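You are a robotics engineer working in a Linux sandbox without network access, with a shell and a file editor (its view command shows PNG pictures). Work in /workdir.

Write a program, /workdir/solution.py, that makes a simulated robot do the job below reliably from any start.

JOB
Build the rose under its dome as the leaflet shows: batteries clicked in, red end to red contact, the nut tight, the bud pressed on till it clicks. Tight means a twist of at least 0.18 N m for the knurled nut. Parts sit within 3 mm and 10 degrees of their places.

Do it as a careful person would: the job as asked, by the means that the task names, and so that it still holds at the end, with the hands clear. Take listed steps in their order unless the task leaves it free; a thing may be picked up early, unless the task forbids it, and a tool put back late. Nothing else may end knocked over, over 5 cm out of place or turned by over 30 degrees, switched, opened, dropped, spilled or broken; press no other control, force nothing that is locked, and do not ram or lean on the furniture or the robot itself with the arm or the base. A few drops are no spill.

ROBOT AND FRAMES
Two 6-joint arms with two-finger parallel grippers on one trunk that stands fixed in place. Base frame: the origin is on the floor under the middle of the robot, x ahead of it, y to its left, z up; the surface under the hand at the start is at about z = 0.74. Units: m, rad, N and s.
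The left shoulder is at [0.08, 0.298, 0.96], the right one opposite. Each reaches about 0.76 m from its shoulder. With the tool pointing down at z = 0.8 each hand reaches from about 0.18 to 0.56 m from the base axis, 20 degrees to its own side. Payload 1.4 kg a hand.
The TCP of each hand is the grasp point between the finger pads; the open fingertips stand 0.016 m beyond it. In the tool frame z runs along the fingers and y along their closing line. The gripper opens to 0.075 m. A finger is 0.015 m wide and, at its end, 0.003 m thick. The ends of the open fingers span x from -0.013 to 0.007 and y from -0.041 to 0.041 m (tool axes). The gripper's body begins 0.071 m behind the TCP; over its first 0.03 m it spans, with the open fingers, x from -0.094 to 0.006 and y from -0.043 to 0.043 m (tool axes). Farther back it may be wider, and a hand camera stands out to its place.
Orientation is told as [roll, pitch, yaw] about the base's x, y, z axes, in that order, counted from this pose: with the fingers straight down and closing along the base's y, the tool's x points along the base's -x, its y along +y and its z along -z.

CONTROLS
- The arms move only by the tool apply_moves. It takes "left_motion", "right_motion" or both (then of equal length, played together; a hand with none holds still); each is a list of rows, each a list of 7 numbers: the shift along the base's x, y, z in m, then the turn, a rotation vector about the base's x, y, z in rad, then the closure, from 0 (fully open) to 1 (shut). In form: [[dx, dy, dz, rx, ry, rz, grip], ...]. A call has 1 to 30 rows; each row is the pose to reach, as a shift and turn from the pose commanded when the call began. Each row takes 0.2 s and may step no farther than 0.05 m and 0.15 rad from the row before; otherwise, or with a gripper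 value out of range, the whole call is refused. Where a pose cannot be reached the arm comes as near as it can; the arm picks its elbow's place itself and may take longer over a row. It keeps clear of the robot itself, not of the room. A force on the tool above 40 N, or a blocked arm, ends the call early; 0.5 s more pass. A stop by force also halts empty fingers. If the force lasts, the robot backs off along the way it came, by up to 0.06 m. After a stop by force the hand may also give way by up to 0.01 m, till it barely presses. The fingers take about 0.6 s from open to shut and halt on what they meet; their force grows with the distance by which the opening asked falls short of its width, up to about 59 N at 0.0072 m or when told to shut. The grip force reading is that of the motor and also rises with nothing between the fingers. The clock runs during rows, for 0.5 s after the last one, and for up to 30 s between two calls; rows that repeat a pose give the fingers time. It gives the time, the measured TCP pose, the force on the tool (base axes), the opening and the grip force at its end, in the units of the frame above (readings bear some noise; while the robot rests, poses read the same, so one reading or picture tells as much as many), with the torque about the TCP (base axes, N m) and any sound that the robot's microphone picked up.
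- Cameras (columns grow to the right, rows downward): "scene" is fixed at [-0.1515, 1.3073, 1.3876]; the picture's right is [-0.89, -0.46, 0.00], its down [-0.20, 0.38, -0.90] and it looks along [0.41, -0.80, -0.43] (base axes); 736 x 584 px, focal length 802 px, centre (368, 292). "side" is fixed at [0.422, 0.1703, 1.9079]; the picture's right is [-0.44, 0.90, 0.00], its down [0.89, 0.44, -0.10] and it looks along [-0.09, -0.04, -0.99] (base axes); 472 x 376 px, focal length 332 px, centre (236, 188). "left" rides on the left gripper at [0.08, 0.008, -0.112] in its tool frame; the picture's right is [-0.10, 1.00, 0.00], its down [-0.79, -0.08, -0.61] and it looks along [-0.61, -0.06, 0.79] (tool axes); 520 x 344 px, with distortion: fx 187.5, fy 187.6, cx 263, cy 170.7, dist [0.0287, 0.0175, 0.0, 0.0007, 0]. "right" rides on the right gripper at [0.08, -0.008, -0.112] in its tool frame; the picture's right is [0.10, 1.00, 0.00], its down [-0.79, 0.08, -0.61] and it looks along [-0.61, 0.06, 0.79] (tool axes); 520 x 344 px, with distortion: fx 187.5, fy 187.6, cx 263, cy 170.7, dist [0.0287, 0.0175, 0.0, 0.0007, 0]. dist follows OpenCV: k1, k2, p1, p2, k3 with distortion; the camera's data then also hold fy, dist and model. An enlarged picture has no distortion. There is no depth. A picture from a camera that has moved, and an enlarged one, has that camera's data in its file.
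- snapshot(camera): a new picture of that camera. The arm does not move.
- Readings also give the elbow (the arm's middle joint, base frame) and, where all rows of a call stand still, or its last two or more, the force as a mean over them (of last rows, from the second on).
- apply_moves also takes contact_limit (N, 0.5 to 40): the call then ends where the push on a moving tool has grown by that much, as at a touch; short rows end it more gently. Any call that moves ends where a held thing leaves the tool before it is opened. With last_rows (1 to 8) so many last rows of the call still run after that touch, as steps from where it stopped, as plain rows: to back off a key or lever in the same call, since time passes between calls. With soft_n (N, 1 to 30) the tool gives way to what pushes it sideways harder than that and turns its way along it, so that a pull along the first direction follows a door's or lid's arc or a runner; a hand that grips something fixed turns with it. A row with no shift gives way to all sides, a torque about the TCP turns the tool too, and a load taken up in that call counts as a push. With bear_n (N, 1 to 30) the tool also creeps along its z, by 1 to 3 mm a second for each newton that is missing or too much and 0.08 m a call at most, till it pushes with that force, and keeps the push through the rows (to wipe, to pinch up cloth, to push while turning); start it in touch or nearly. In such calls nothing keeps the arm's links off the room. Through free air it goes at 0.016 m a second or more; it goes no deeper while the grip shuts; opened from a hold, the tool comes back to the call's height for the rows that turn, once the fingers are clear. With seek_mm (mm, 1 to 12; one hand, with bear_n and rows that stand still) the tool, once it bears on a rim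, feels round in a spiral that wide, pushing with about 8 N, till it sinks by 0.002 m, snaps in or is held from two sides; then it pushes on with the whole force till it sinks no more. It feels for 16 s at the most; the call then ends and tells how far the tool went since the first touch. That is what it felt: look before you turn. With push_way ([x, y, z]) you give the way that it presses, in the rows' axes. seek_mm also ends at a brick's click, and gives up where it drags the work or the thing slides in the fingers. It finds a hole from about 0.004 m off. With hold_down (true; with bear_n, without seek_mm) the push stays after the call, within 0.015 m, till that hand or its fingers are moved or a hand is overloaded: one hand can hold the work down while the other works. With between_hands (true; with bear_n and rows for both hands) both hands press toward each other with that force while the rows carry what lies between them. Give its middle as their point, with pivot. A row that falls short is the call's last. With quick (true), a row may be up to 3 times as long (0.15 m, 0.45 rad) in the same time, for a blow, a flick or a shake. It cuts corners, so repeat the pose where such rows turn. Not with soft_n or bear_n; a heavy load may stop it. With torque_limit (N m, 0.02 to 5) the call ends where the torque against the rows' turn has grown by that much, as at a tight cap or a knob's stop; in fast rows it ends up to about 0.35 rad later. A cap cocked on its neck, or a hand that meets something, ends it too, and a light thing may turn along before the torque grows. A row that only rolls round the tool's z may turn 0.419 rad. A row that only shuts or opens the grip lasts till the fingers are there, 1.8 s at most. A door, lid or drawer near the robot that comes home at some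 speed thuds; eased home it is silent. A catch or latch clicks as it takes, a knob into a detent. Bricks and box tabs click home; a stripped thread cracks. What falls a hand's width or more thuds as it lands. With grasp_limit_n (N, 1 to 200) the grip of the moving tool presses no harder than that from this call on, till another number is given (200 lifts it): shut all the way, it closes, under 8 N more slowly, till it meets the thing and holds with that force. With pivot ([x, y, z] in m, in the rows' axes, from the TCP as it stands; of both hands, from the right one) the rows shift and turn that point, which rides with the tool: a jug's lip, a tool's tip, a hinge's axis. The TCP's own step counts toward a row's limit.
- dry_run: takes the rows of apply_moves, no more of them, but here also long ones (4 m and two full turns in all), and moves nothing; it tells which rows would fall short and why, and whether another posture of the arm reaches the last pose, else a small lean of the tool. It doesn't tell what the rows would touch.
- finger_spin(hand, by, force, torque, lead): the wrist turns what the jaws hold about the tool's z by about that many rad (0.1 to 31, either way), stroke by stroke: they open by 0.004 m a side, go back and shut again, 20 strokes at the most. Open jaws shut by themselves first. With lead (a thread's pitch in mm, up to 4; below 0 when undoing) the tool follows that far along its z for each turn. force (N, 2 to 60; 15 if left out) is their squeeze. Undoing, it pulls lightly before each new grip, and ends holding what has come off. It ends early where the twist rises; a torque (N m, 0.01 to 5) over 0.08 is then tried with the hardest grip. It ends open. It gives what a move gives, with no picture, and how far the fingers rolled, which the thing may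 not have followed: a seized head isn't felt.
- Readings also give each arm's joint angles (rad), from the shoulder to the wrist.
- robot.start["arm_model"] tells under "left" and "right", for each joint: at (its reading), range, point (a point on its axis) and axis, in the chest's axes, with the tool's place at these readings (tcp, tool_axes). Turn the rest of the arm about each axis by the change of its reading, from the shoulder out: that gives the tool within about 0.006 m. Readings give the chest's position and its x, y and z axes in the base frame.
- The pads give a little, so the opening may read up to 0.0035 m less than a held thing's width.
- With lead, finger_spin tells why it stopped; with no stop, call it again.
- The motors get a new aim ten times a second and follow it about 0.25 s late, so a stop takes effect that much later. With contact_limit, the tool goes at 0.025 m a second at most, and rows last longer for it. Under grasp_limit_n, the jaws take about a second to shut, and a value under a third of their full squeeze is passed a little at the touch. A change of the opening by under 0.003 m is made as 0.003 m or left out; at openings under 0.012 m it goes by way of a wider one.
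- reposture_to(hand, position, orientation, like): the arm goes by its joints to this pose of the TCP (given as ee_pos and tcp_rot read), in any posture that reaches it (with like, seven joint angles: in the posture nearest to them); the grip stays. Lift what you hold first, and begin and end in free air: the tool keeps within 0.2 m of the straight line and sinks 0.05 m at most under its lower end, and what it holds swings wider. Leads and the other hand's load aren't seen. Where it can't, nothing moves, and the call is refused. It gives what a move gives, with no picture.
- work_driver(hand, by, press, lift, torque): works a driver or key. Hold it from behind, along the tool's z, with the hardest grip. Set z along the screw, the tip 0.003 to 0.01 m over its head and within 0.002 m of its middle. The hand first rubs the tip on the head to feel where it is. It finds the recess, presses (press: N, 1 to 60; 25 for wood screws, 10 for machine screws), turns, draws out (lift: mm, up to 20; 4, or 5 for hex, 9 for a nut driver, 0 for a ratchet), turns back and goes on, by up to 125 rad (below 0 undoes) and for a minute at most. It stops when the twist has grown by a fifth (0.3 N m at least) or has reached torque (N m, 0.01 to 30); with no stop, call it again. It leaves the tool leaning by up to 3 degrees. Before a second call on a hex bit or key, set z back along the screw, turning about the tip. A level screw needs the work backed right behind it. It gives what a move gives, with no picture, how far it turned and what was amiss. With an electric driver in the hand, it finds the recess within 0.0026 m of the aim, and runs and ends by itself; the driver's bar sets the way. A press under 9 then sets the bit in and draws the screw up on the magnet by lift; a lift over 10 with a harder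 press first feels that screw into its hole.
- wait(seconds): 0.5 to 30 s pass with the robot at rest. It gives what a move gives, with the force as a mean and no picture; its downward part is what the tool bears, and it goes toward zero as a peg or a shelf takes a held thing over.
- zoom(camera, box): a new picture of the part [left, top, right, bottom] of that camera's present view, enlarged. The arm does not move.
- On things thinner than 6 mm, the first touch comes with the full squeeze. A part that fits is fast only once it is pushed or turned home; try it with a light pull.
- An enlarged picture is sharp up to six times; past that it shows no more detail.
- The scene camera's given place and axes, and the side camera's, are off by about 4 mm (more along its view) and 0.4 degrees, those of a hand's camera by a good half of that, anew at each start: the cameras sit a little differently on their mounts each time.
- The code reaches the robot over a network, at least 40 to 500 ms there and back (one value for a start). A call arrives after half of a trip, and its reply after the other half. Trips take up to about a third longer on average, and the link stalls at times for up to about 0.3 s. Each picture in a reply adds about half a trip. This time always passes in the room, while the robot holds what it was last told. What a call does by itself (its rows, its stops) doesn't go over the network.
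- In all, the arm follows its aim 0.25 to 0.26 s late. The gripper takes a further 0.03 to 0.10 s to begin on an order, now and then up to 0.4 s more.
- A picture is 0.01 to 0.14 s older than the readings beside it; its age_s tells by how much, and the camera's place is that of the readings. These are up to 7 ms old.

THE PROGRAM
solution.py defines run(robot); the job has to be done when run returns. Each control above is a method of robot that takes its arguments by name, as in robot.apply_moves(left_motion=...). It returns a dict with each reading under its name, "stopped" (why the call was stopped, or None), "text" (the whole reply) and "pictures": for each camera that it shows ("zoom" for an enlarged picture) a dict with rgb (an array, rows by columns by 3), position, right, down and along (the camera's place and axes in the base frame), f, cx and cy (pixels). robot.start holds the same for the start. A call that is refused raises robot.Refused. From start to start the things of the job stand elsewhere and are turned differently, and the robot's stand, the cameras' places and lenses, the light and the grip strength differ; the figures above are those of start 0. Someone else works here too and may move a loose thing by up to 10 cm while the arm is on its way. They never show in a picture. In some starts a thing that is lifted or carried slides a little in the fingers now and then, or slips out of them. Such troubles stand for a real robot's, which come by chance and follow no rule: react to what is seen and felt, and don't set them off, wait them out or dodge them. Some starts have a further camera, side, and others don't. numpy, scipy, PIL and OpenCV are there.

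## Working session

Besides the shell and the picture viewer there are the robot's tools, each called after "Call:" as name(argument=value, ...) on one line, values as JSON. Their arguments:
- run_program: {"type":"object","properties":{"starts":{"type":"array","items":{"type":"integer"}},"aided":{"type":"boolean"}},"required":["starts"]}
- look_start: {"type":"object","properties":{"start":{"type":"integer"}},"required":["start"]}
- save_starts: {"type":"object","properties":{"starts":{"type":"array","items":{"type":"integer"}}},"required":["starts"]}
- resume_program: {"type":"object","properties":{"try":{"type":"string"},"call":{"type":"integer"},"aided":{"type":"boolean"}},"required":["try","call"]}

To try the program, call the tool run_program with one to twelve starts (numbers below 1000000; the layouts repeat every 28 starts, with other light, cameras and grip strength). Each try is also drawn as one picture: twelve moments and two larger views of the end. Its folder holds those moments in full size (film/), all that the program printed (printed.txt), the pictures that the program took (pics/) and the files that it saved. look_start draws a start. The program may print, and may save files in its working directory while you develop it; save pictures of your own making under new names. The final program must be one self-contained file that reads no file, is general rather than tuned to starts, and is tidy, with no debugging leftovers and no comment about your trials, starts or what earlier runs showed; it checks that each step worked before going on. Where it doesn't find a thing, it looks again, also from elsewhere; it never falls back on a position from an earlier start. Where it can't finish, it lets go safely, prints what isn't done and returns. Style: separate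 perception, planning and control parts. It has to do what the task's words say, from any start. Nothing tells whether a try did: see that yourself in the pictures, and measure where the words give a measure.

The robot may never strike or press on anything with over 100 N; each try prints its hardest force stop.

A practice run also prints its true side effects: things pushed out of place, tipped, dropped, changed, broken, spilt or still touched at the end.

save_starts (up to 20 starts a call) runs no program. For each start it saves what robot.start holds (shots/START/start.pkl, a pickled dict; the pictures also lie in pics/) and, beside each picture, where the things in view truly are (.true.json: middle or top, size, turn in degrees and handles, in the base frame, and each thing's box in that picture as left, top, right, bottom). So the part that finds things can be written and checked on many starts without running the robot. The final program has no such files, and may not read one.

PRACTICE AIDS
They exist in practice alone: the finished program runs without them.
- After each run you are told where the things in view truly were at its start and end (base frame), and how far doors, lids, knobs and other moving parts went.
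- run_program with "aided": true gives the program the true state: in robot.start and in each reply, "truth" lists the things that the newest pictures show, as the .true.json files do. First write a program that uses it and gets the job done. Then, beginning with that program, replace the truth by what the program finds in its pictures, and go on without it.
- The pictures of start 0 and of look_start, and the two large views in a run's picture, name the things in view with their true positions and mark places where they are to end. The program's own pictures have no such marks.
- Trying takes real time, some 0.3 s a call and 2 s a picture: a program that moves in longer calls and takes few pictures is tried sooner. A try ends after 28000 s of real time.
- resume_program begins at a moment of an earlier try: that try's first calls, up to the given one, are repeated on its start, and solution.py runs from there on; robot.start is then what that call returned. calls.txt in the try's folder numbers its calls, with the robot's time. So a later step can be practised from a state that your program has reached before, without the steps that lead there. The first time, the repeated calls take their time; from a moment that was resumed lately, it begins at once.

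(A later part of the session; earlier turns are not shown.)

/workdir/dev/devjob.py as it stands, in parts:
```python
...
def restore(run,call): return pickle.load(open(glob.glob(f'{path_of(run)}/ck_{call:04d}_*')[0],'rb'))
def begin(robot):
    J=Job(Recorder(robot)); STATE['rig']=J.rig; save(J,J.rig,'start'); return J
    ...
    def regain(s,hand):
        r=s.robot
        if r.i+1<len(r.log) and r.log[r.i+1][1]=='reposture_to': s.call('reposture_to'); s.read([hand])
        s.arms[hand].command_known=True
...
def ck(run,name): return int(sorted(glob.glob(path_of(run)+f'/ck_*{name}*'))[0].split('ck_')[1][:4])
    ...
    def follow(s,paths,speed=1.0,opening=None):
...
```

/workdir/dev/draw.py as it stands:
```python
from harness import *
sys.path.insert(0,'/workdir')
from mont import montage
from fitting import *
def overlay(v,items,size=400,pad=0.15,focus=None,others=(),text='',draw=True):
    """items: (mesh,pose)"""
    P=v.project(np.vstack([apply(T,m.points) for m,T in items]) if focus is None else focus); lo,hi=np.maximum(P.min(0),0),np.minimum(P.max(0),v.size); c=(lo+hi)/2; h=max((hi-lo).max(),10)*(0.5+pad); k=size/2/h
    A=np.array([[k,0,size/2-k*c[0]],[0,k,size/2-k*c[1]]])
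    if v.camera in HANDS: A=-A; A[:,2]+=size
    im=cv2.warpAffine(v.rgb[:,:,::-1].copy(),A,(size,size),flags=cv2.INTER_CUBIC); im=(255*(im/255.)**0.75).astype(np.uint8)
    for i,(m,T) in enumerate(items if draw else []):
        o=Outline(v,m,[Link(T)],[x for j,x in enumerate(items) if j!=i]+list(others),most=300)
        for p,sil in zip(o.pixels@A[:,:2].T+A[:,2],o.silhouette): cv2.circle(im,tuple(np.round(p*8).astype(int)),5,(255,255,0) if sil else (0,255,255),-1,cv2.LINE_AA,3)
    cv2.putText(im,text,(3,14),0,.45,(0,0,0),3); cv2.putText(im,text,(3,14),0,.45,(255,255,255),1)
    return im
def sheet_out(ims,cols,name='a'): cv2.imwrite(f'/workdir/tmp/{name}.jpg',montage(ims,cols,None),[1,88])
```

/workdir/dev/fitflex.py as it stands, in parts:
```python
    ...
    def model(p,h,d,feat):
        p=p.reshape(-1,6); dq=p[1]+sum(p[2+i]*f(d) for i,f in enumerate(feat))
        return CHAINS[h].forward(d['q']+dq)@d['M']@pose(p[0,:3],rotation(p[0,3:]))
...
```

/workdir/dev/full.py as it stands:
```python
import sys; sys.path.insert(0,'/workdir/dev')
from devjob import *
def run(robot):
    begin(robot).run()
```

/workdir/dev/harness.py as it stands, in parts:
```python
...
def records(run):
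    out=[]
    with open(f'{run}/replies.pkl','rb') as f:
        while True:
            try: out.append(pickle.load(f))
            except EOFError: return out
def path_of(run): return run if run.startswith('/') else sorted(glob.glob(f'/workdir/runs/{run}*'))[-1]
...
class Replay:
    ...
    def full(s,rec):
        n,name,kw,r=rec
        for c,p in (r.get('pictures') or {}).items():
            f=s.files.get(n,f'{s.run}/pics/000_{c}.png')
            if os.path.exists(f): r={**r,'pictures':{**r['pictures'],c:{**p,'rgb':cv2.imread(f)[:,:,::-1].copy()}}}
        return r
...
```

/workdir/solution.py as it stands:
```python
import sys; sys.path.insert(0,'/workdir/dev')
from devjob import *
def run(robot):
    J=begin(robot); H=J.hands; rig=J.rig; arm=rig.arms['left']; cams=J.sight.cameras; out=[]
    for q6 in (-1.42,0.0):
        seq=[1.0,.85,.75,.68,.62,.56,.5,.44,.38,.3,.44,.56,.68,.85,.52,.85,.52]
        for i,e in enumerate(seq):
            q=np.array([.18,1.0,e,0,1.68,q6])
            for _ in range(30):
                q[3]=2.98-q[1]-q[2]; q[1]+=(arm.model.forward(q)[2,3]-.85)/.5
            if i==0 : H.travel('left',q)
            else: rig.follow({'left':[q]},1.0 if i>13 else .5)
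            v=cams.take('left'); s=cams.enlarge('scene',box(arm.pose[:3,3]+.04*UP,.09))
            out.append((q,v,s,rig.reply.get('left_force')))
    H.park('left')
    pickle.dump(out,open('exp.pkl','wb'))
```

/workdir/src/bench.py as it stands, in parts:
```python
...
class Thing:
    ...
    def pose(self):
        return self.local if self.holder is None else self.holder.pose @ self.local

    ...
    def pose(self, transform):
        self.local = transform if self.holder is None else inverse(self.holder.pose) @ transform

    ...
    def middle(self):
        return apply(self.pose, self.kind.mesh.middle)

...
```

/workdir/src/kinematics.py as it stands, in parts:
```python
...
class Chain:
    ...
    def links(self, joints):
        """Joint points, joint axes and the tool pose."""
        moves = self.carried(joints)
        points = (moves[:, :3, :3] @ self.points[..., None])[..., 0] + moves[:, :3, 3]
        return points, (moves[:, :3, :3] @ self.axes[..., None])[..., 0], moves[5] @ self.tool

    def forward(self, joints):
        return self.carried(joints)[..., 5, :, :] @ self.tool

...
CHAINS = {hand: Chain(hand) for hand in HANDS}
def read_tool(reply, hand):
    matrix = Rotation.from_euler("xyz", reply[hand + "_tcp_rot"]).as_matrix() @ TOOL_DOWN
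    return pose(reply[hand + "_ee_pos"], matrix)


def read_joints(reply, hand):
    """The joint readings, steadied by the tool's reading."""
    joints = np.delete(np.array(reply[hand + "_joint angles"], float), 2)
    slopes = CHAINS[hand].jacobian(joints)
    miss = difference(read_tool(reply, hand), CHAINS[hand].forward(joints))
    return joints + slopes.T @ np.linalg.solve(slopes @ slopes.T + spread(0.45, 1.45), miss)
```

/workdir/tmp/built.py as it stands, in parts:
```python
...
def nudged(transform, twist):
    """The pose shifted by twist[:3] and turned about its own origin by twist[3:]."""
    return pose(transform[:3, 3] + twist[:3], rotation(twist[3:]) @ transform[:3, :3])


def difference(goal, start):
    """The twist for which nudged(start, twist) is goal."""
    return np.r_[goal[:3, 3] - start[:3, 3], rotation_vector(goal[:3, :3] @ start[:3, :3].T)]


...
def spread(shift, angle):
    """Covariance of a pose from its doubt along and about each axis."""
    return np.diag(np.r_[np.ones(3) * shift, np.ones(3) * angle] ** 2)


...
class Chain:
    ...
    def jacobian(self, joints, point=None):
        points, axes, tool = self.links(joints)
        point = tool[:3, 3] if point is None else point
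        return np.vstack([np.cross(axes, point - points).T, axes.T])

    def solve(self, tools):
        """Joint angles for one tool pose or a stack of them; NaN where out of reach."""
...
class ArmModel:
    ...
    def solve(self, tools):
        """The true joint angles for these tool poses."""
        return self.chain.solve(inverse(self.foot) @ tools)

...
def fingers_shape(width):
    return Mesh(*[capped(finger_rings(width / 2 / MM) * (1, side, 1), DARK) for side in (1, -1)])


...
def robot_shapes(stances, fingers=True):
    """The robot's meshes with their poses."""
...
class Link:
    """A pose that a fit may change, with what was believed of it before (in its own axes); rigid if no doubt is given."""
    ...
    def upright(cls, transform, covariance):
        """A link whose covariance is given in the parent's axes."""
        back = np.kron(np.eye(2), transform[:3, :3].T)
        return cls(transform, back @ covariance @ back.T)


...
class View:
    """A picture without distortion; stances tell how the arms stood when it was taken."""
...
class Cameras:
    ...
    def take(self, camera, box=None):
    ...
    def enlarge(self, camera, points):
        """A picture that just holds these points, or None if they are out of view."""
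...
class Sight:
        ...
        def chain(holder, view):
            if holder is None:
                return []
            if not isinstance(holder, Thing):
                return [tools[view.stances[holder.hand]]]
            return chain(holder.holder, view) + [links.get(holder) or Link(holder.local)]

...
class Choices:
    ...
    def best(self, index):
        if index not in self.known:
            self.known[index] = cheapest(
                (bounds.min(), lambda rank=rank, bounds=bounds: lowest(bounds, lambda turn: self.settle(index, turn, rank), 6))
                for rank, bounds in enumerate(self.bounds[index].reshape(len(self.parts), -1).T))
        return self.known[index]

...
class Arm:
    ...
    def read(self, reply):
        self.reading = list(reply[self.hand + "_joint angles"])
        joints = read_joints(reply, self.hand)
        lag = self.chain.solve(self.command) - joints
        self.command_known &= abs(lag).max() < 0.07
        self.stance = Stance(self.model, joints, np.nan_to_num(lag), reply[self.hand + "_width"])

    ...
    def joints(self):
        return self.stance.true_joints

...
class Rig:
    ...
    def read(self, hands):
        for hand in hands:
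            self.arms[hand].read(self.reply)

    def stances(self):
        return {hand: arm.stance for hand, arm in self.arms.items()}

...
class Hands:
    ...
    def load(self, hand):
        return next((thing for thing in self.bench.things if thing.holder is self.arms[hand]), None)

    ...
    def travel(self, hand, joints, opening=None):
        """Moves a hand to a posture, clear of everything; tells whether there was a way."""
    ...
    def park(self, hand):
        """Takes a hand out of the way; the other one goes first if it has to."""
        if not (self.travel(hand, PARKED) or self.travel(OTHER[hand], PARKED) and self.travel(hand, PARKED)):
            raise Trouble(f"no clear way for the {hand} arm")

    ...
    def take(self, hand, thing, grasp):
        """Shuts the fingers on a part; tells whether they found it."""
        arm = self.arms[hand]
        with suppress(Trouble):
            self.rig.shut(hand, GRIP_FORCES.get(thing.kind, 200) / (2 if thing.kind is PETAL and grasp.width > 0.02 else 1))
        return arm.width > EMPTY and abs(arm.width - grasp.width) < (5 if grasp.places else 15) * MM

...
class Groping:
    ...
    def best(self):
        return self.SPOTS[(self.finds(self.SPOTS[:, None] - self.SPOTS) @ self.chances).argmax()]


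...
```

Call:
run_program(starts=[45,73])

```text
start 45: the program crashed; ended at 98 s after 125 calls; force stops 1, the hardest at 40 N; side effects: none; picture: runs/037_start45/film.png
truly, at the start (base frame, m): dome base middle [0.456, -0.109, 0.767], turned -88.0 degrees; battery cover middle [0.377, -0.409, 0.747], turned -96.0 degrees; rose stem middle [0.475, 0.033, 0.799], turned -91.0 degrees; rose leaf middle [0.416, 0.209, 0.75], turned -131.0 degrees; rose leaf middle [0.288, 0.152, 0.75], turned 13.0 degrees; rose leaf middle [0.315, -0.105, 0.751], turned 155.0 degrees; rose calyx middle [0.271, 0.032, 0.75], turned -128.0 degrees; outer petal middle [0.605, 0.277, 0.744], turned -83.0 degrees; outer petal middle [0.544, 0.307, 0.744], turned 109.0 degrees; outer petal middle [0.366, 0.342, 0.744], turned -22.0 degrees; outer petal middle [0.551, -0.242, 0.744], turned 52.0 degrees; large petal ring middle [0.596, 0.025, 0.76], turned 29.0 degrees; small petal ring middle [0.59, 0.3, 0.757], turned 105.0 degrees; clear dome middle [0.54, -0.445, 0.831], turned 65.0 degrees; battery middle [0.502, -0.233, 0.747], turned -173.0 degrees; battery middle [0.301, -0.035, 0.747], turned -8.0 degrees
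truly, at the end (base frame, m): dome base middle [0.456, -0.109, 0.767], turned -88.0 degrees; battery cover middle [0.377, -0.409, 0.747], turned -96.0 degrees; rose stem middle [0.475, 0.033, 0.799], turned -91.0 degrees; rose leaf middle [0.416, 0.209, 0.75], turned -131.0 degrees; rose leaf middle [0.288, 0.152, 0.75], turned 13.0 degrees; rose leaf middle [0.315, -0.105, 0.751], turned 155.0 degrees; rose calyx middle [0.271, 0.032, 0.75], turned -128.0 degrees; outer petal middle [0.605, 0.277, 0.744], turned -83.0 degrees; outer petal middle [0.544, 0.307, 0.744], turned 109.0 degrees; outer petal middle [0.366, 0.342, 0.744], turned -22.0 degrees; outer petal middle [0.551, -0.242, 0.744], turned 52.0 degrees; large petal ring middle [0.596, 0.025, 0.76], turned 29.0 degrees; small petal ring middle [0.59, 0.3, 0.757], turned 105.0 degrees; clear dome middle [0.54, -0.445, 0.831], turned 65.0 degrees; battery middle [0.502, -0.233, 0.747], turned -173.0 degrees; battery middle [0.301, -0.035, 0.747], turned -8.0 degrees
Traceback (most recent call last):
  File "solution.py", line 12, in run
    else: rig.follow({'left':[q]},1.0 if i>13 else .5)
          ~~~~~~~~~~^^^^^^^^^^^^^^^^^^^^^^^^^^^^^^^^^^
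  File "/workdir/src/control.py", line 198, in follow
    self.play({hand: self.arms[hand].commands(self.arms[hand].paced(path, speed)) for hand, path in paths.items()}, opening)
    ~~~~~~~~~^^^^^^^^^^^^^^^^^^^^^^^^^^^^^^^^^^^^^^^^^^^^^^^^^^^^^^^^^^^^^^^^^^^^^^^^^^^^^^^^^^^^^^^^^^^^^^^^^^^^^^^^^^^^^^^
  File "/workdir/src/control.py", line 178, in play
    raise Trouble(stopped)
control.Trouble: stopped in row 4 (left hand): the force on the tool passed its limit at 40 N (the readings are from after the stop); the commanded pose is now the measured one

start 73: the program crashed; ended at 108 s after 129 calls; force stops 1, the hardest at 40 N; side effects: none; picture: runs/037_start73/film.png
truly, at the start (base frame, m): dome base middle [0.456, -0.109, 0.767], turned -88.0 degrees; battery cover middle [0.377, -0.409, 0.747], turned -96.0 degrees; rose stem middle [0.475, 0.033, 0.799], turned -91.0 degrees; rose leaf middle [0.416, 0.209, 0.75], turned -131.0 degrees; rose leaf middle [0.288, 0.152, 0.75], turned 13.0 degrees; rose leaf middle [0.315, -0.105, 0.751], turned 155.0 degrees; rose calyx middle [0.271, 0.032, 0.75], turned -128.0 degrees; outer petal middle [0.605, 0.277, 0.744], turned -83.0 degrees; outer petal middle [0.544, 0.307, 0.744], turned 109.0 degrees; outer petal middle [0.366, 0.342, 0.744], turned -22.0 degrees; outer petal middle [0.551, -0.242, 0.744], turned 52.0 degrees; large petal ring middle [0.596, 0.025, 0.76], turned 29.0 degrees; small petal ring middle [0.59, 0.3, 0.757], turned 105.0 degrees; clear dome middle [0.54, -0.445, 0.831], turned 65.0 degrees; battery middle [0.502, -0.233, 0.747], turned -173.0 degrees; battery middle [0.301, -0.035, 0.747], turned -8.0 degrees
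truly, at the end (base frame, m): dome base middle [0.456, -0.109, 0.767], turned -88.0 degrees; battery cover middle [0.377, -0.409, 0.747], turned -96.0 degrees; rose stem middle [0.475, 0.033, 0.799], turned -91.0 degrees; rose leaf middle [0.416, 0.209, 0.75], turned -131.0 degrees; rose leaf middle [0.288, 0.152, 0.75], turned 13.0 degrees; rose leaf middle [0.315, -0.105, 0.751], turned 155.0 degrees; rose calyx middle [0.271, 0.032, 0.75], turned -128.0 degrees; outer petal middle [0.605, 0.277, 0.744], turned -83.0 degrees; outer petal middle [0.544, 0.307, 0.744], turned 109.0 degrees; outer petal middle [0.366, 0.342, 0.744], turned -22.0 degrees; outer petal middle [0.551, -0.242, 0.744], turned 52.0 degrees; large petal ring middle [0.596, 0.025, 0.76], turned 29.0 degrees; small petal ring middle [0.59, 0.3, 0.757], turned 105.0 degrees; clear dome middle [0.54, -0.445, 0.831], turned 65.0 degrees; battery middle [0.502, -0.233, 0.747], turned -173.0 degrees; battery middle [0.301, -0.035, 0.747], turned -8.0 degrees
Traceback (most recent call last):
  File "solution.py", line 12, in run
    else: rig.follow({'left':[q]},1.0 if i>13 else .5)
          ~~~~~~~~~~^^^^^^^^^^^^^^^^^^^^^^^^^^^^^^^^^^
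  File "/workdir/src/control.py", line 198, in follow
    self.play({hand: self.arms[hand].commands(self.arms[hand].paced(path, speed)) for hand, path in paths.items()}, opening)
    ~~~~~~~~~^^^^^^^^^^^^^^^^^^^^^^^^^^^^^^^^^^^^^^^^^^^^^^^^^^^^^^^^^^^^^^^^^^^^^^^^^^^^^^^^^^^^^^^^^^^^^^^^^^^^^^^^^^^^^^^
  File "/workdir/src/control.py", line 178, in play
    raise Trouble(stopped)
control.Trouble: stopped in row 3 (left hand): the force on the tool passed its limit at 40 N (the readings are from after the stop); the commanded pose is now the measured one
```

```bash
cd /workdir/dev; export OMP_NUM_THREADS=1; cp full.py ../solution.py; cat > t2.py <<'E'
from devjob import *
run=sys.argv[1]
J=restore(run,ck(run,'start')); R=Replay(run,ck(run,'start')); cal=J.sight.cameras.calibration; arm=J.rig.arms['left']
near=[t for t in J.bench.things if np.linalg.norm(t.middle[:2]-(.5,.2))<.3 and t.kind is not LEAFLET]
print((arm.model.values.reshape(6,6)*1e3).round(1).tolist())
L=R.log; cmd=arm.command
for i in range(R.i+1,len(L)):
    n,name,kw,r=L[i]
    if name=='apply_moves':
        arm.command=nudged(arm.command,np.array(kw['left_motion'][-1][:6])); arm.read(r); F0=r['left_force']
    elif kw.get('camera')=='left':
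        v=View('left',R.full(L[i])['pictures']['left'],J.rig.stances()); v.palette=J.sight.cameras.palettes['left']
        s=View('scene',R.full(L[i+1])['pictures']['zoom'],J.rig.stances()); s.palette=J.sight.cameras.palettes['scene']; cal.pin([s])
        st=arm.stance; m=st.model; best=None
        for k in range(6):
            d=k*.02*m.chain.jacobian(st.joints)[:,2]
            tool=Link.upright(nudged(st.tool,d),spread(10*MM,.04)); v.links=[tool,Link(m.camera_in_tool)]; ls=[Link(t.pose) for t in near]
            F=Fit([(v,t.kind.mesh,[l]) for t,l in zip(near,ls)]+[(s,fingers_shape(st.width),[tool])],lambda v:robot_shapes(v.stances,False)).solve([10*MM,6*MM,3*MM,1.5*MM]); a=np.mean(np.concatenate([o.matched for o in F.outlines]))
            if best is None or a>best[0]: best=a,difference(tool.pose,st.tool),m.solve(tool.pose)-st.true_joints
        print(n,'%.2f'%best[0],(best[1]*1e3).round(0),'dq',(best[2]*1e3).round(0),'q',st.joints.round(2)[1:4],'lag',(st.lag*1e3).round(0)[1:4],F0)
E
(timeout 500 python3 t2.py 037_start45 > ../tmp/o1 2>&1 &  timeout 500 python3 t2.py 037_start73 > ../tmp/o2 2>&1; wait); cut -c1-260 ../tmp/o1 ../tmp/o2
```

```text
[[-2.2, -2.9, 1.4, -3.8, -2.7, 2.6], [-6.1, 10.5, -15.6, 66.0, -17.4, 2.2], [0.0, 0.9, 1.4, 3.4, 6.8, 0.0], [0.0, 0.0, -0.0, 1.9, 1.0, 0.0], [-343.9, -80.1, -52.1, -65.9, -46.0, -38.6], [15.5, 6.1, -2.0, -2.7, -14.5, -0.0]]
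102 0.46 [-0.  1. -0. -1.  4.  2.] dq [-2.  2. -4.  5. -2.  1.] q [0.94 1.   0.96] lag [ 8.  1. -1.] [-5.6, 2.0, -0.2]
105 0.45 [-1.  1. -1.  0.  6.  3.] dq [-3.  5. -7.  8. -1.  0.] q [1.01 0.86 1.03] lag [ 15. -11.   7.] [-10.2, 3.0, -1.2]
108 0.45 [-2. -1. -1.  2.  6. -2.] dq [ 2. -2.  6.  2.  1.  1.] q [1.07 0.74 1.08] lag [ 8.  5. -3.] [-6.1, 0.9, 0.3]
111 0.44 [-2.  1. -1.  1.  4.  1.] dq [ -0. -13.  28. -11.   0.   1.] q [1.11 0.67 1.12] lag [ 6.  9. -6.] [-7.5, 1.2, -0.1]
114 0.45 [-4.  1. -2. -3.  5.  0.] dq [ -2. -32.  71. -35.  -4.  -1.] q [1.14 0.62 1.14] lag [5. 3. 3.] [2.0, -0.6, 1.5]
117 0.45 [-6.  0. -2. -2.  5. -1.] dq [  1. -49. 104. -51.  -3.   1.] q [1.16 0.56 1.17] lag [12. -5.  7.] [-7.4, 2.1, -1.5]
120 0.44 [-9.  3. -3.  1.  3.  1.] dq [  -2.  -98.  203. -101.    1.   -0.] q [1.2  0.49 1.21] lag [ 5. 14. -5.] [-6.5, 1.1, -0.7]
123 0.43 [-11.   2.  -5.  -6.   4.   0.] dq [  -2. -123.  259. -133.   -7.   -1.] q [1.24 0.46 1.23] lag [ -6. -17.   3.] [7.3, -1.4, 0.2]
[[-1.6, -2.0, 0.8, 4.3, -2.5, 5.6], [-7.7, 8.8, -12.1, 63.5, -19.3, 3.3], [0.0, 1.1, 1.5, 4.4, 8.0, -0.0], [0.0, 0.0, -0.0, 1.2, 2.3, -0.0], [-400.0, -97.3, -71.6, -32.6, -79.6, -84.5], [12.8, -2.8, -2.9, -4.2, -15.7, 0.0]]
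106 0.53 [-1.  1.  3. -4. -9.  5.] dq [ -2. -19.  24. -15.  -1.   3.] q [0.93 1.   0.96] lag [14. -6. -2.] [-5.1, 1.4, -1.0]
109 0.55 [-1.  2.  3. -3. -9.  5.] dq [ -3. -22.  33. -19.  -1.   2.] q [1.01 0.86 1.02] lag [ 20. -19.  14.] [-5.8, 1.8, 0.2]
112 0.56 [-2.  1.  2. -3. -9.  3.] dq [ -2. -30.  49. -28.  -1.   2.] q [1.05 0.77 1.06] lag [ 23. -25.  19.] [-5.9, 2.3, -0.9]
115 0.55 [-3.  1.  3. -3. -9.  3.] dq [ -1. -42.  71. -39.  -1.   2.] q [1.1  0.69 1.1 ] lag [ 16. -16.  15.] [-9.7, 2.0, -0.4]
118 0.56 [ -5.   3.   3.  -4. -10.   5.] dq [ -5. -65. 116. -61.  -2.   1.] q [1.14 0.61 1.15] lag [ 5.  9. -5.] [-10.6, 3.3, 0.0]
121 0.56 [-6.  1.  2. -4. -9.  1.] dq [  1. -86. 161. -85.  -2.   2.] q [1.17 0.55 1.18] lag [8. 3. 1.] [-7.5, 1.0, 0.0]
124 0.55 [-10.   2.   2.   1. -10.   2.] dq [  -0. -136.  259. -133.    3.    2.] q [1.22 0.47 1.22] lag [-11.  24. -17.] [-8.1, 2.4, -2.4]
127 0.50 [-17.   4.  -7. -13.   4.   5.] dq [  -6. -157.  333. -174.  -14.   -0.] q [1.22 0.49 1.24] lag [ 12. -52.  -7.] [-32.0, 6.0, -5.5]
```

```bash
cd /workdir/dev; export OMP_NUM_THREADS=1; sed -n 8,100p ../src/kinematics.py; cat > t2.py <<'E'
from devjob import *
for run,a,b in (('037_start45',100,125),('036_start45',576,612)):
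  for n,name,kw,r in records(path_of(run)):
    if a<=n<=b and 'left_motion' in kw: q=read_joints(r,'left'); print(n,'%.2f'%q[2],(difference(read_tool(r,'left'),CHAINS['left'].forward(q))*1e3).round(1), (np.array(r['left_elbow'])-CHAINS['left'].links(q)[0][2]).round(4))
E
python3 t2.py
```

```text
HANDS = ("left", "right")
TOOL_DOWN = np.diag([-1.0, 1.0, -1.0])
SHOULDER_HEIGHT = 0.96
UPPER_ARM, FOREARM = 0.264, np.hypot(0.245, 0.06)
FOREARM_BEND = np.arctan2(0.06, 0.245)
WRIST_LINK = 0.074
WRIST_IN_TOOL = np.array([-0.044, 0.0, -0.1663])
JOINT_LOW = np.array([-2.583, -1.536, 0.035, -1.536, 0.035, -2.059])
JOINT_HIGH = np.array([3.019, 2.059, 3.054, 1.536, 3.107, 2.059])
JOINT_HOME = np.array([0, 0, 0.5, 0.5, 0.5, 0]) * np.pi


class Chain:
    """Forward and closed-form inverse kinematics of one arm."""

    def __init__(self, hand):
        self.side = side = 1.0 if hand == "left" else -1.0
        self.foot = np.array([0.06, 0.3 * side, SHOULDER_HEIGHT])
        self.points = self.foot + np.array([[0, 0, 0], [0.02, 0, 0], [0.02, 0, 0.264], [0.265, 0, 0.324],
                                            [0.265, 0, 0.25], [0.265, 0, 0.2147]])
        self.axes = np.array([[0, 0, -side], [0, 1, 0], [0, 1, 0], [0, 1, 0], [side, 0, 0], [0, 0, side]], float)
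        self.tool = pose(self.foot + [0.221, 0, 0.0837], TOOL_DOWN)
        self.twists = np.zeros((6, 4, 4))
        self.twists[:, :3, :3] = [skew(axis) for axis in self.axes]
        self.twists[:, :3, 3] = np.cross(self.points, self.axes)

    def carried(self, joints):
        """How each link has moved from the home posture, for one posture or a stack of them."""
        angles = (np.asarray(joints) - JOINT_HOME)[..., None, None]
        moves = np.eye(4) + np.sin(angles) * self.twists + (1 - np.cos(angles)) * (self.twists @ self.twists)
        for i in range(1, 6):
            moves[..., i, :, :] = moves[..., i - 1, :, :] @ moves[..., i, :, :]
        return moves

    def links(self, joints):
        """Joint points, joint axes and the tool pose."""
        moves = self.carried(joints)
        points = (moves[:, :3, :3] @ self.points[..., None])[..., 0] + moves[:, :3, 3]
        return points, (moves[:, :3, :3] @ self.axes[..., None])[..., 0], moves[5] @ self.tool

    def forward(self, joints):
        return self.carried(joints)[..., 5, :, :] @ self.tool

    def jacobian(self, joints, point=None):
        points, axes, tool = self.links(joints)
        point = tool[:3, 3] if point is None else point
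        return np.vstack([np.cross(axes, point - points).T, axes.T])

    def solve(self, tools):
        """Joint angles for one tool pose or a stack of them; NaN where out of reach."""
        tools = np.asarray(tools)
        x, z = tools[..., :3, 0], tools[..., :3, 2]
        wrist = tools[..., :3, 3] + tools[..., :3, :3] @ WRIST_IN_TOOL - self.foot
        heading = np.arctan2(wrist[..., 1], wrist[..., 0])
        zero = np.zeros_like(heading)
        ahead = np.stack([np.cos(heading), np.sin(heading), zero], -1)
        across = np.stack([-np.sin(heading), np.cos(heading), zero], -1)
        pitch = np.arctan2(-z[..., 2], (z * ahead).sum(-1))
        pitch = wrap(pitch - np.pi / 2) + np.pi / 2
        swing = np.arcsin(np.clip((z * across).sum(-1), -1, 1))
        top = np.sin(pitch)[..., None] * ahead + np.cos(pitch)[..., None] * UP
        roll = np.arctan2((np.cross(top, -x) * -z).sum(-1), (top * -x).sum(-1))
        out = np.hypot(wrist[..., 0], wrist[..., 1]) - 0.02 - WRIST_LINK * np.cos(pitch)
        high = wrist[..., 2] + WRIST_LINK * np.sin(pitch)
        with np.errstate(invalid="ignore"):
            elbow = np.arccos((out ** 2 + high ** 2 - UPPER_ARM ** 2 - FOREARM ** 2) / (2 * UPPER_ARM * FOREARM))
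        lean = np.arctan2(out, high) - np.arctan2(FOREARM * np.sin(elbow), UPPER_ARM + FOREARM * np.cos(elbow))
        elbow = elbow + FOREARM_BEND
        return np.stack([-self.side * heading, lean, elbow, pitch + np.pi / 2 - lean - elbow,
                         np.pi / 2 + self.side * swing, self.side * roll], -1)

    @staticmethod
    def slack(joints):
        """How far the joints stand from their nearest end; negative beyond it."""
        room = np.minimum(joints - JOINT_LOW, JOINT_HIGH - joints)
        room[..., 2] = np.minimum(room[..., 2], joints[..., 2] - FOREARM_BEND - 0.2)
        return np.nan_to_num(room.min(-1), nan=-1.0)


CHAINS = {hand: Chain(hand) for hand in HANDS}


def read_tool(reply, hand):
    matrix = Rotation.from_euler("xyz", reply[hand + "_tcp_rot"]).as_matrix() @ TOOL_DOWN
    return pose(reply[hand + "_ee_pos"], matrix)


def read_joints(reply, hand):
    """The joint readings, steadied by the tool's reading."""
    joints = np.delete(np.array(reply[hand + "_joint angles"], float), 2)
    slopes = CHAINS[hand].jacobian(joints)
    miss = difference(read_tool(reply, hand), CHAINS[hand].forward(joints))
    return joints + slopes.T @ np.linalg.solve(slopes @ slopes.T + spread(0.45, 1.45), miss)
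101 1.00 [ 0.  -0.1 -0.2 -0.9  0.8  0.4] [ 0.0003  0.0003 -0.0002]
104 0.86 [-0.   0.1 -0.   1.2  0.4  0.7] [-0.0005 -0.     -0.0002]
107 0.74 [-0.1  0.  -0.1  0.2 -0.1 -0.3] [-0.0003 -0.0002  0.0002]
110 0.67 [ 0.1  0.1 -0.   0.7  0.5 -0.2] [ 0.0003 -0.0005  0.0003]
113 0.62 [-0.  -0.  -0.   0.6 -0.2 -1.1] [-0.0006  0.0004  0.0001]
116 0.56 [-0.1 -0.1  0.  -0.1  0.2 -0.5] [-0.0001 -0.     -0.0003]
119 0.49 [-0.1  0.1 -0.  -0.4  0.2 -0.3] [-0.0004 -0.0003 -0.0003]
122 0.46 [ 0.1 -0.2 -0.   0.2  0.1 -0.1] [-0.0002 -0.0003 -0.0001]
125 0.47 [-0.   0.   0.3 -0.4  1.2 -0.2] [-0.0004  0.0002 -0.0002]
577 0.79 [ 0.1  0.1  0.   0.4  0.4 -0.6] [ 0.0003  0.0003 -0.0004]
580 0.58 [ 0.   0.2 -0.  -0.5  0.4 -0.8] [-0.0003 -0.0001  0.    ]
581 0.58 [ 0.3  0.2 -0.1  0.   0.5 -0.1] [ 0.0001  0.0006 -0.0003]
582 0.78 [-0.   0.1 -0.   1.1  0.2  0. ] [-0.0003 -0.0002  0.0002]
584 0.52 [ 0.1 -0.1  0.1 -0.3  0.6  0.7] [-0.0003 -0.0004  0.0001]
588 1.13 [-0.1 -0.  -0.1 -0.2 -0.6 -0.6] [ 0.0002 -0.0002  0.0001]
589 1.61 [-0.1  0.1 -0.   0.3 -0.1  0.5] [ 0.0003 -0.0002 -0.0002]
592 1.58 [-0.1 -0.2  0.   0.   0.3 -0.1] [-0.0002 -0.0002  0.0002]
594 1.06 [-0.1 -0.4  0.3 -0.7  0.6  0.2] [-0.0002 -0.0005 -0.0003]
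596 1.91 [ 0.2 -0.1  0.1 -0.5 -0.4  0.2] [ 0.      0.0002 -0.0003]
598 1.61 [-0.  -0.3  0.1  0.1 -0.   0.5] [ 0.0006 -0.0003 -0.0001]
608 1.23 [ 0.2 -0.1  0.1 -0.3 -0.2  0.6] [ 0.0004 -0.0001 -0.0001]
611 0.64 [-0.1  0.2  0.2  0.2 -0.3 -0.5] [-0.0001 -0.0001 -0.0003]
```

```bash
cd /workdir/dev; export OMP_NUM_THREADS=1; cat > t2.py <<'E'
from devjob import *
for f in sorted(glob.glob('../runs/03[3-6]*/ck_*_start.pkl')):
    J=pickle.load(open(f,'rb'))
    print(f[8:19],*[f"| {(m.values[m.ZERO]*1e3).round(0).astype(int)} {(m.values[m.FOOT]*1e3).round(0).astype(int)[:5]}" for m in J.models.values()])
E
python3 t2.py; cat > ../solution.py <<'E'
import sys; sys.path.insert(0,'/workdir/dev')
from devjob import *
def run(robot):
    J=begin(robot); H=J.hands; rig=J.rig; cams=J.sight.cameras
    for hand in HANDS:
      arm=rig.arms[hand]
      for q1,z,pitch in ((.1,.98,2.98),(.85,.93,2.6)):
        for i,e in enumerate([1.7,1.4,1.2,1.0,.88,.78,.7,.62,.55,.5]):
            q=np.array([q1,1.0,e,0,1.57,0])
            for _ in range(30):
                q[3]=pitch-q[1]-q[2]; q[1]+=(arm.model.forward(q)[2,3]-z)/.5
            q[3]=min(q[3],1.4)
            try:
                if i==0: H.travel(hand,q)
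                else: rig.follow({hand:[q]},.4)
            except Trouble as t: print(hand,e,t); break
            cams.take(hand); cams.take('scene') if cams.enlarge('scene',box(arm.pose[:3,3]+.04*UP,.09)) is None else 0
        rig.follow({hand:[arm.joints+[0,-.3,.4,-.1,0,0]]},.4); rig.regain(hand)
      H.park(hand)
E
```

```text
033_start32 | [  0  11   4  -4 -20 -37] [  5   9   3  -1 -19] | [ 1  6 -5 53 18 17] [13  5  1 -6 -6]
033_start33 | [ -2  12 -14  10 -16  21] [  2  13   3  -3 -10] | [-11   9  -5  55 -13  31] [14  8  3 -2 -7]
033_start34 | [  2   2 -19 -11  11   5] [-10  10  -2  -4 -12] | [10 16 -6 15 18  4] [  2   8   1   0 -22]
033_start35 | [  9   4  -6  22  29 -24] [  6   5   0  -1 -11] | [  1   3 -15  20  -1  -9] [ 3  6  0  0 -8]
033_start36 | [ 18   4  -6  13  72 -77] [  4   4   1  -8 -10] | [  8   7  -1  18  15 -79] [  7  14   2  -1 -11]
033_start37 | [ 4 11 -7 -1  4 -2] [  0  14   2  -1 -16] | [ -3  21 -18  54  -9  12] [  9  10  -2  -2 -19]
034_start41 | [  9   1 -17  32  30  82] [ 6  4 -1 -4 -7] | [ 8 10 -4 35 21 45] [ 10   0   2   2 -17]
034_start44 | [ 10   6  -4 -31   9  18] [ -7   1  -3  -3 -27] | [ -5  14 -16  55   1   0] [  6  -1  -2  -2 -17]
034_start59 | [ -5  -1  -5 -34 -15 -12] [ -8  -6   3   0 -11] | [  5  -6 -17  22  12 -31] [ 2 -5 -3 -3 -4]
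034_start61 | [ -1  11 -14  11 -15  24] [  2   8   0  -1 -16] | [-10   7   3  46 -12  33] [14  1  5 -2 -7]
034_start63 | [  7  -5  -5  28  29 -22] [  3  -4  -3  -1 -13] | [ 7 -3 -6 20 -3 -9] [ 4 -4  2 -4 -4]
034_start64 | [ 19   6  -4  10  73 -79] [  5   6   2  -6 -10] | [  8   9  -4  16  14 -73] [ 7 13  4 -1 -8]
035_start38 | [ 12   4  -8 -72  23 -18] [-11   2   6  -5  -3] | [  3   2  -1   3   7 -13] [  7   1   1  -1 -12]
035_start39 | [  4   1 -10  55  17  26] [ 12   0  -5  -7 -13] | [-16   7  -6 -10 -53  26] [ -2  -4   2  -3 -11]
035_start40 | [-10  18  -5  42 -49 -25] [  5   6   0  -1 -25] | [-11  -3  -8  46 -15  32] [ 5  0 -1  1 -5]
035_start42 | [ -9   5  -1 -40 -30 -39] [-11  -2  -1   0 -23] | [ -4   6  -3   9 -14  21] [  0  -4   1  -4 -14]
035_start87 | [ -2   1 -15 -26 -14 -11] [ -9  -1  -1   1 -12] | [  8  -5  -7  13  12 -29] [ 2 -2 -1  2 -7]
035_start89 | [ -6  12 -12  10 -16  23] [ 1  3  5  0 -7] | [ -8   2  -2  55 -13  31] [16 -3  2 -1 -4]
036_start43 | [ 5 15 -8 63  0 52] [ 14   9   0   1 -14] | [ -6   3 -13   6 -24  39] [ -1  -1  -1   0 -11]
036_start45 | [ -8  10 -16  67 -17   3] [ 16   5  -3  -3 -15] | [  4  32 -21 -91  11  -2] [-22   3   3  -4 -21]
036_start46 | [ 9 19 -1 24 40 67] [  4   2   1  -1 -25] | [-4 15 -9 43 -6 40] [  7   0  -1   2 -21]
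036_start47 | [ 7 14 -8 46 29 47] [ 13   6  -2  -5 -22] | [  -3   14    7   59   -2 -109] [ 19  11   1   3 -18]
036_start48 | [ -1  -2 -18  27  -9 -10] [ 4  3 -3  2 -8] | [  2  17  -6  82  11 -64] [ 17   5   2   1 -13]
036_start49 | [-15   9   0  43 -16 119] [ 14   4  -3  -4 -25] | [ -5   0   4 -10 -14  15] [ 3 -1  3 -2 -8]
```

Call:
run_program(starts=[45,46])

```text
start 45: the program ran to its end; ended at 173 s after 226 calls; force stops 0; side effects: none; picture: runs/038_start45/film.png
truly, at the start (base frame, m): dome base middle [0.456, -0.109, 0.767], turned -88.0 degrees; battery cover middle [0.377, -0.409, 0.747], turned -96.0 degrees; rose stem middle [0.475, 0.033, 0.799], turned -91.0 degrees; rose leaf middle [0.416, 0.209, 0.75], turned -131.0 degrees; rose leaf middle [0.288, 0.152, 0.75], turned 13.0 degrees; rose leaf middle [0.315, -0.105, 0.751], turned 155.0 degrees; rose calyx middle [0.271, 0.032, 0.75], turned -128.0 degrees; outer petal middle [0.605, 0.277, 0.744], turned -83.0 degrees; outer petal middle [0.544, 0.307, 0.744], turned 109.0 degrees; outer petal middle [0.366, 0.342, 0.744], turned -22.0 degrees; outer petal middle [0.551, -0.242, 0.744], turned 52.0 degrees; large petal ring middle [0.596, 0.025, 0.76], turned 29.0 degrees; small petal ring middle [0.59, 0.3, 0.757], turned 105.0 degrees; clear dome middle [0.54, -0.445, 0.831], turned 65.0 degrees; battery middle [0.502, -0.233, 0.747], turned -173.0 degrees; battery middle [0.301, -0.035, 0.747], turned -8.0 degrees
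truly, at the end (base frame, m): dome base middle [0.456, -0.109, 0.767], turned -88.0 degrees; battery cover middle [0.377, -0.409, 0.747], turned -96.0 degrees; rose stem middle [0.475, 0.033, 0.799], turned -91.0 degrees; rose leaf middle [0.416, 0.209, 0.75], turned -131.0 degrees; rose leaf middle [0.288, 0.152, 0.75], turned 13.0 degrees; rose leaf middle [0.315, -0.105, 0.751], turned 155.0 degrees; rose calyx middle [0.271, 0.032, 0.75], turned -128.0 degrees; outer petal middle [0.605, 0.277, 0.744], turned -83.0 degrees; outer petal middle [0.544, 0.307, 0.744], turned 109.0 degrees; outer petal middle [0.366, 0.342, 0.744], turned -22.0 degrees; outer petal middle [0.551, -0.242, 0.744], turned 52.0 degrees; large petal ring middle [0.596, 0.025, 0.76], turned 29.0 degrees; small petal ring middle [0.59, 0.3, 0.757], turned 105.0 degrees; clear dome middle [0.54, -0.445, 0.831], turned 65.0 degrees; battery middle [0.502, -0.233, 0.747], turned -173.0 degrees; battery middle [0.301, -0.035, 0.747], turned -8.0 degrees

start 46: the program ran to its end; ended at 170 s after 226 calls; force stops 0; side effects: none; picture: runs/038_start46/film.png
truly, at the start (base frame, m): dome base middle [0.481, -0.203, 0.767], turned -168.0 degrees; battery cover middle [0.372, -0.523, 0.747], turned -168.0 degrees; rose stem middle [0.488, -0.065, 0.799], turned -90.0 degrees; rose leaf middle [0.362, -0.027, 0.757], turned -161.0 degrees; rose leaf middle [0.275, -0.065, 0.745], turned -32.0 degrees; rose leaf middle [0.393, 0.212, 0.745], turned -177.0 degrees; rose calyx middle [0.316, -0.246, 0.75], turned 90.0 degrees; outer petal middle [0.606, 0.043, 0.744], turned -150.0 degrees; outer petal middle [0.639, 0.167, 0.744], turned 97.0 degrees; outer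 petal middle [0.67, -0.153, 0.744], turned 170.0 degrees; outer petal middle [0.44, -0.01, 0.744], turned -69.0 degrees; large petal ring middle [0.666, 0.151, 0.76], turned -2.0 degrees; small petal ring middle [0.662, 0.04, 0.757], turned 116.0 degrees; clear dome middle [0.542, -0.492, 0.831], turned -179.0 degrees; battery middle [0.566, -0.32, 0.747], turned -173.0 degrees; battery middle [0.482, -0.399, 0.747], turned -163.0 degrees
truly, at the end (base frame, m): dome base middle [0.481, -0.203, 0.767], turned -168.0 degrees; battery cover middle [0.372, -0.523, 0.747], turned -168.0 degrees; rose stem middle [0.488, -0.065, 0.799], turned -90.0 degrees; rose leaf middle [0.362, -0.027, 0.757], turned -161.0 degrees; rose leaf middle [0.275, -0.065, 0.745], turned -32.0 degrees; rose leaf middle [0.393, 0.212, 0.745], turned -177.0 degrees; rose calyx middle [0.316, -0.246, 0.75], turned 90.0 degrees; outer petal middle [0.606, 0.043, 0.744], turned -150.0 degrees; outer petal middle [0.639, 0.167, 0.744], turned 97.0 degrees; outer petal middle [0.67, -0.153, 0.744], turned 170.0 degrees; outer petal middle [0.44, -0.01, 0.744], turned -69.0 degrees; large petal ring middle [0.666, 0.151, 0.76], turned -2.0 degrees; small petal ring middle [0.662, 0.04, 0.757], turned 116.0 degrees; clear dome middle [0.542, -0.492, 0.831], turned -179.0 degrees; battery middle [0.566, -0.32, 0.747], turned -173.0 degrees; battery middle [0.482, -0.399, 0.747], turned -163.0 degrees
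```

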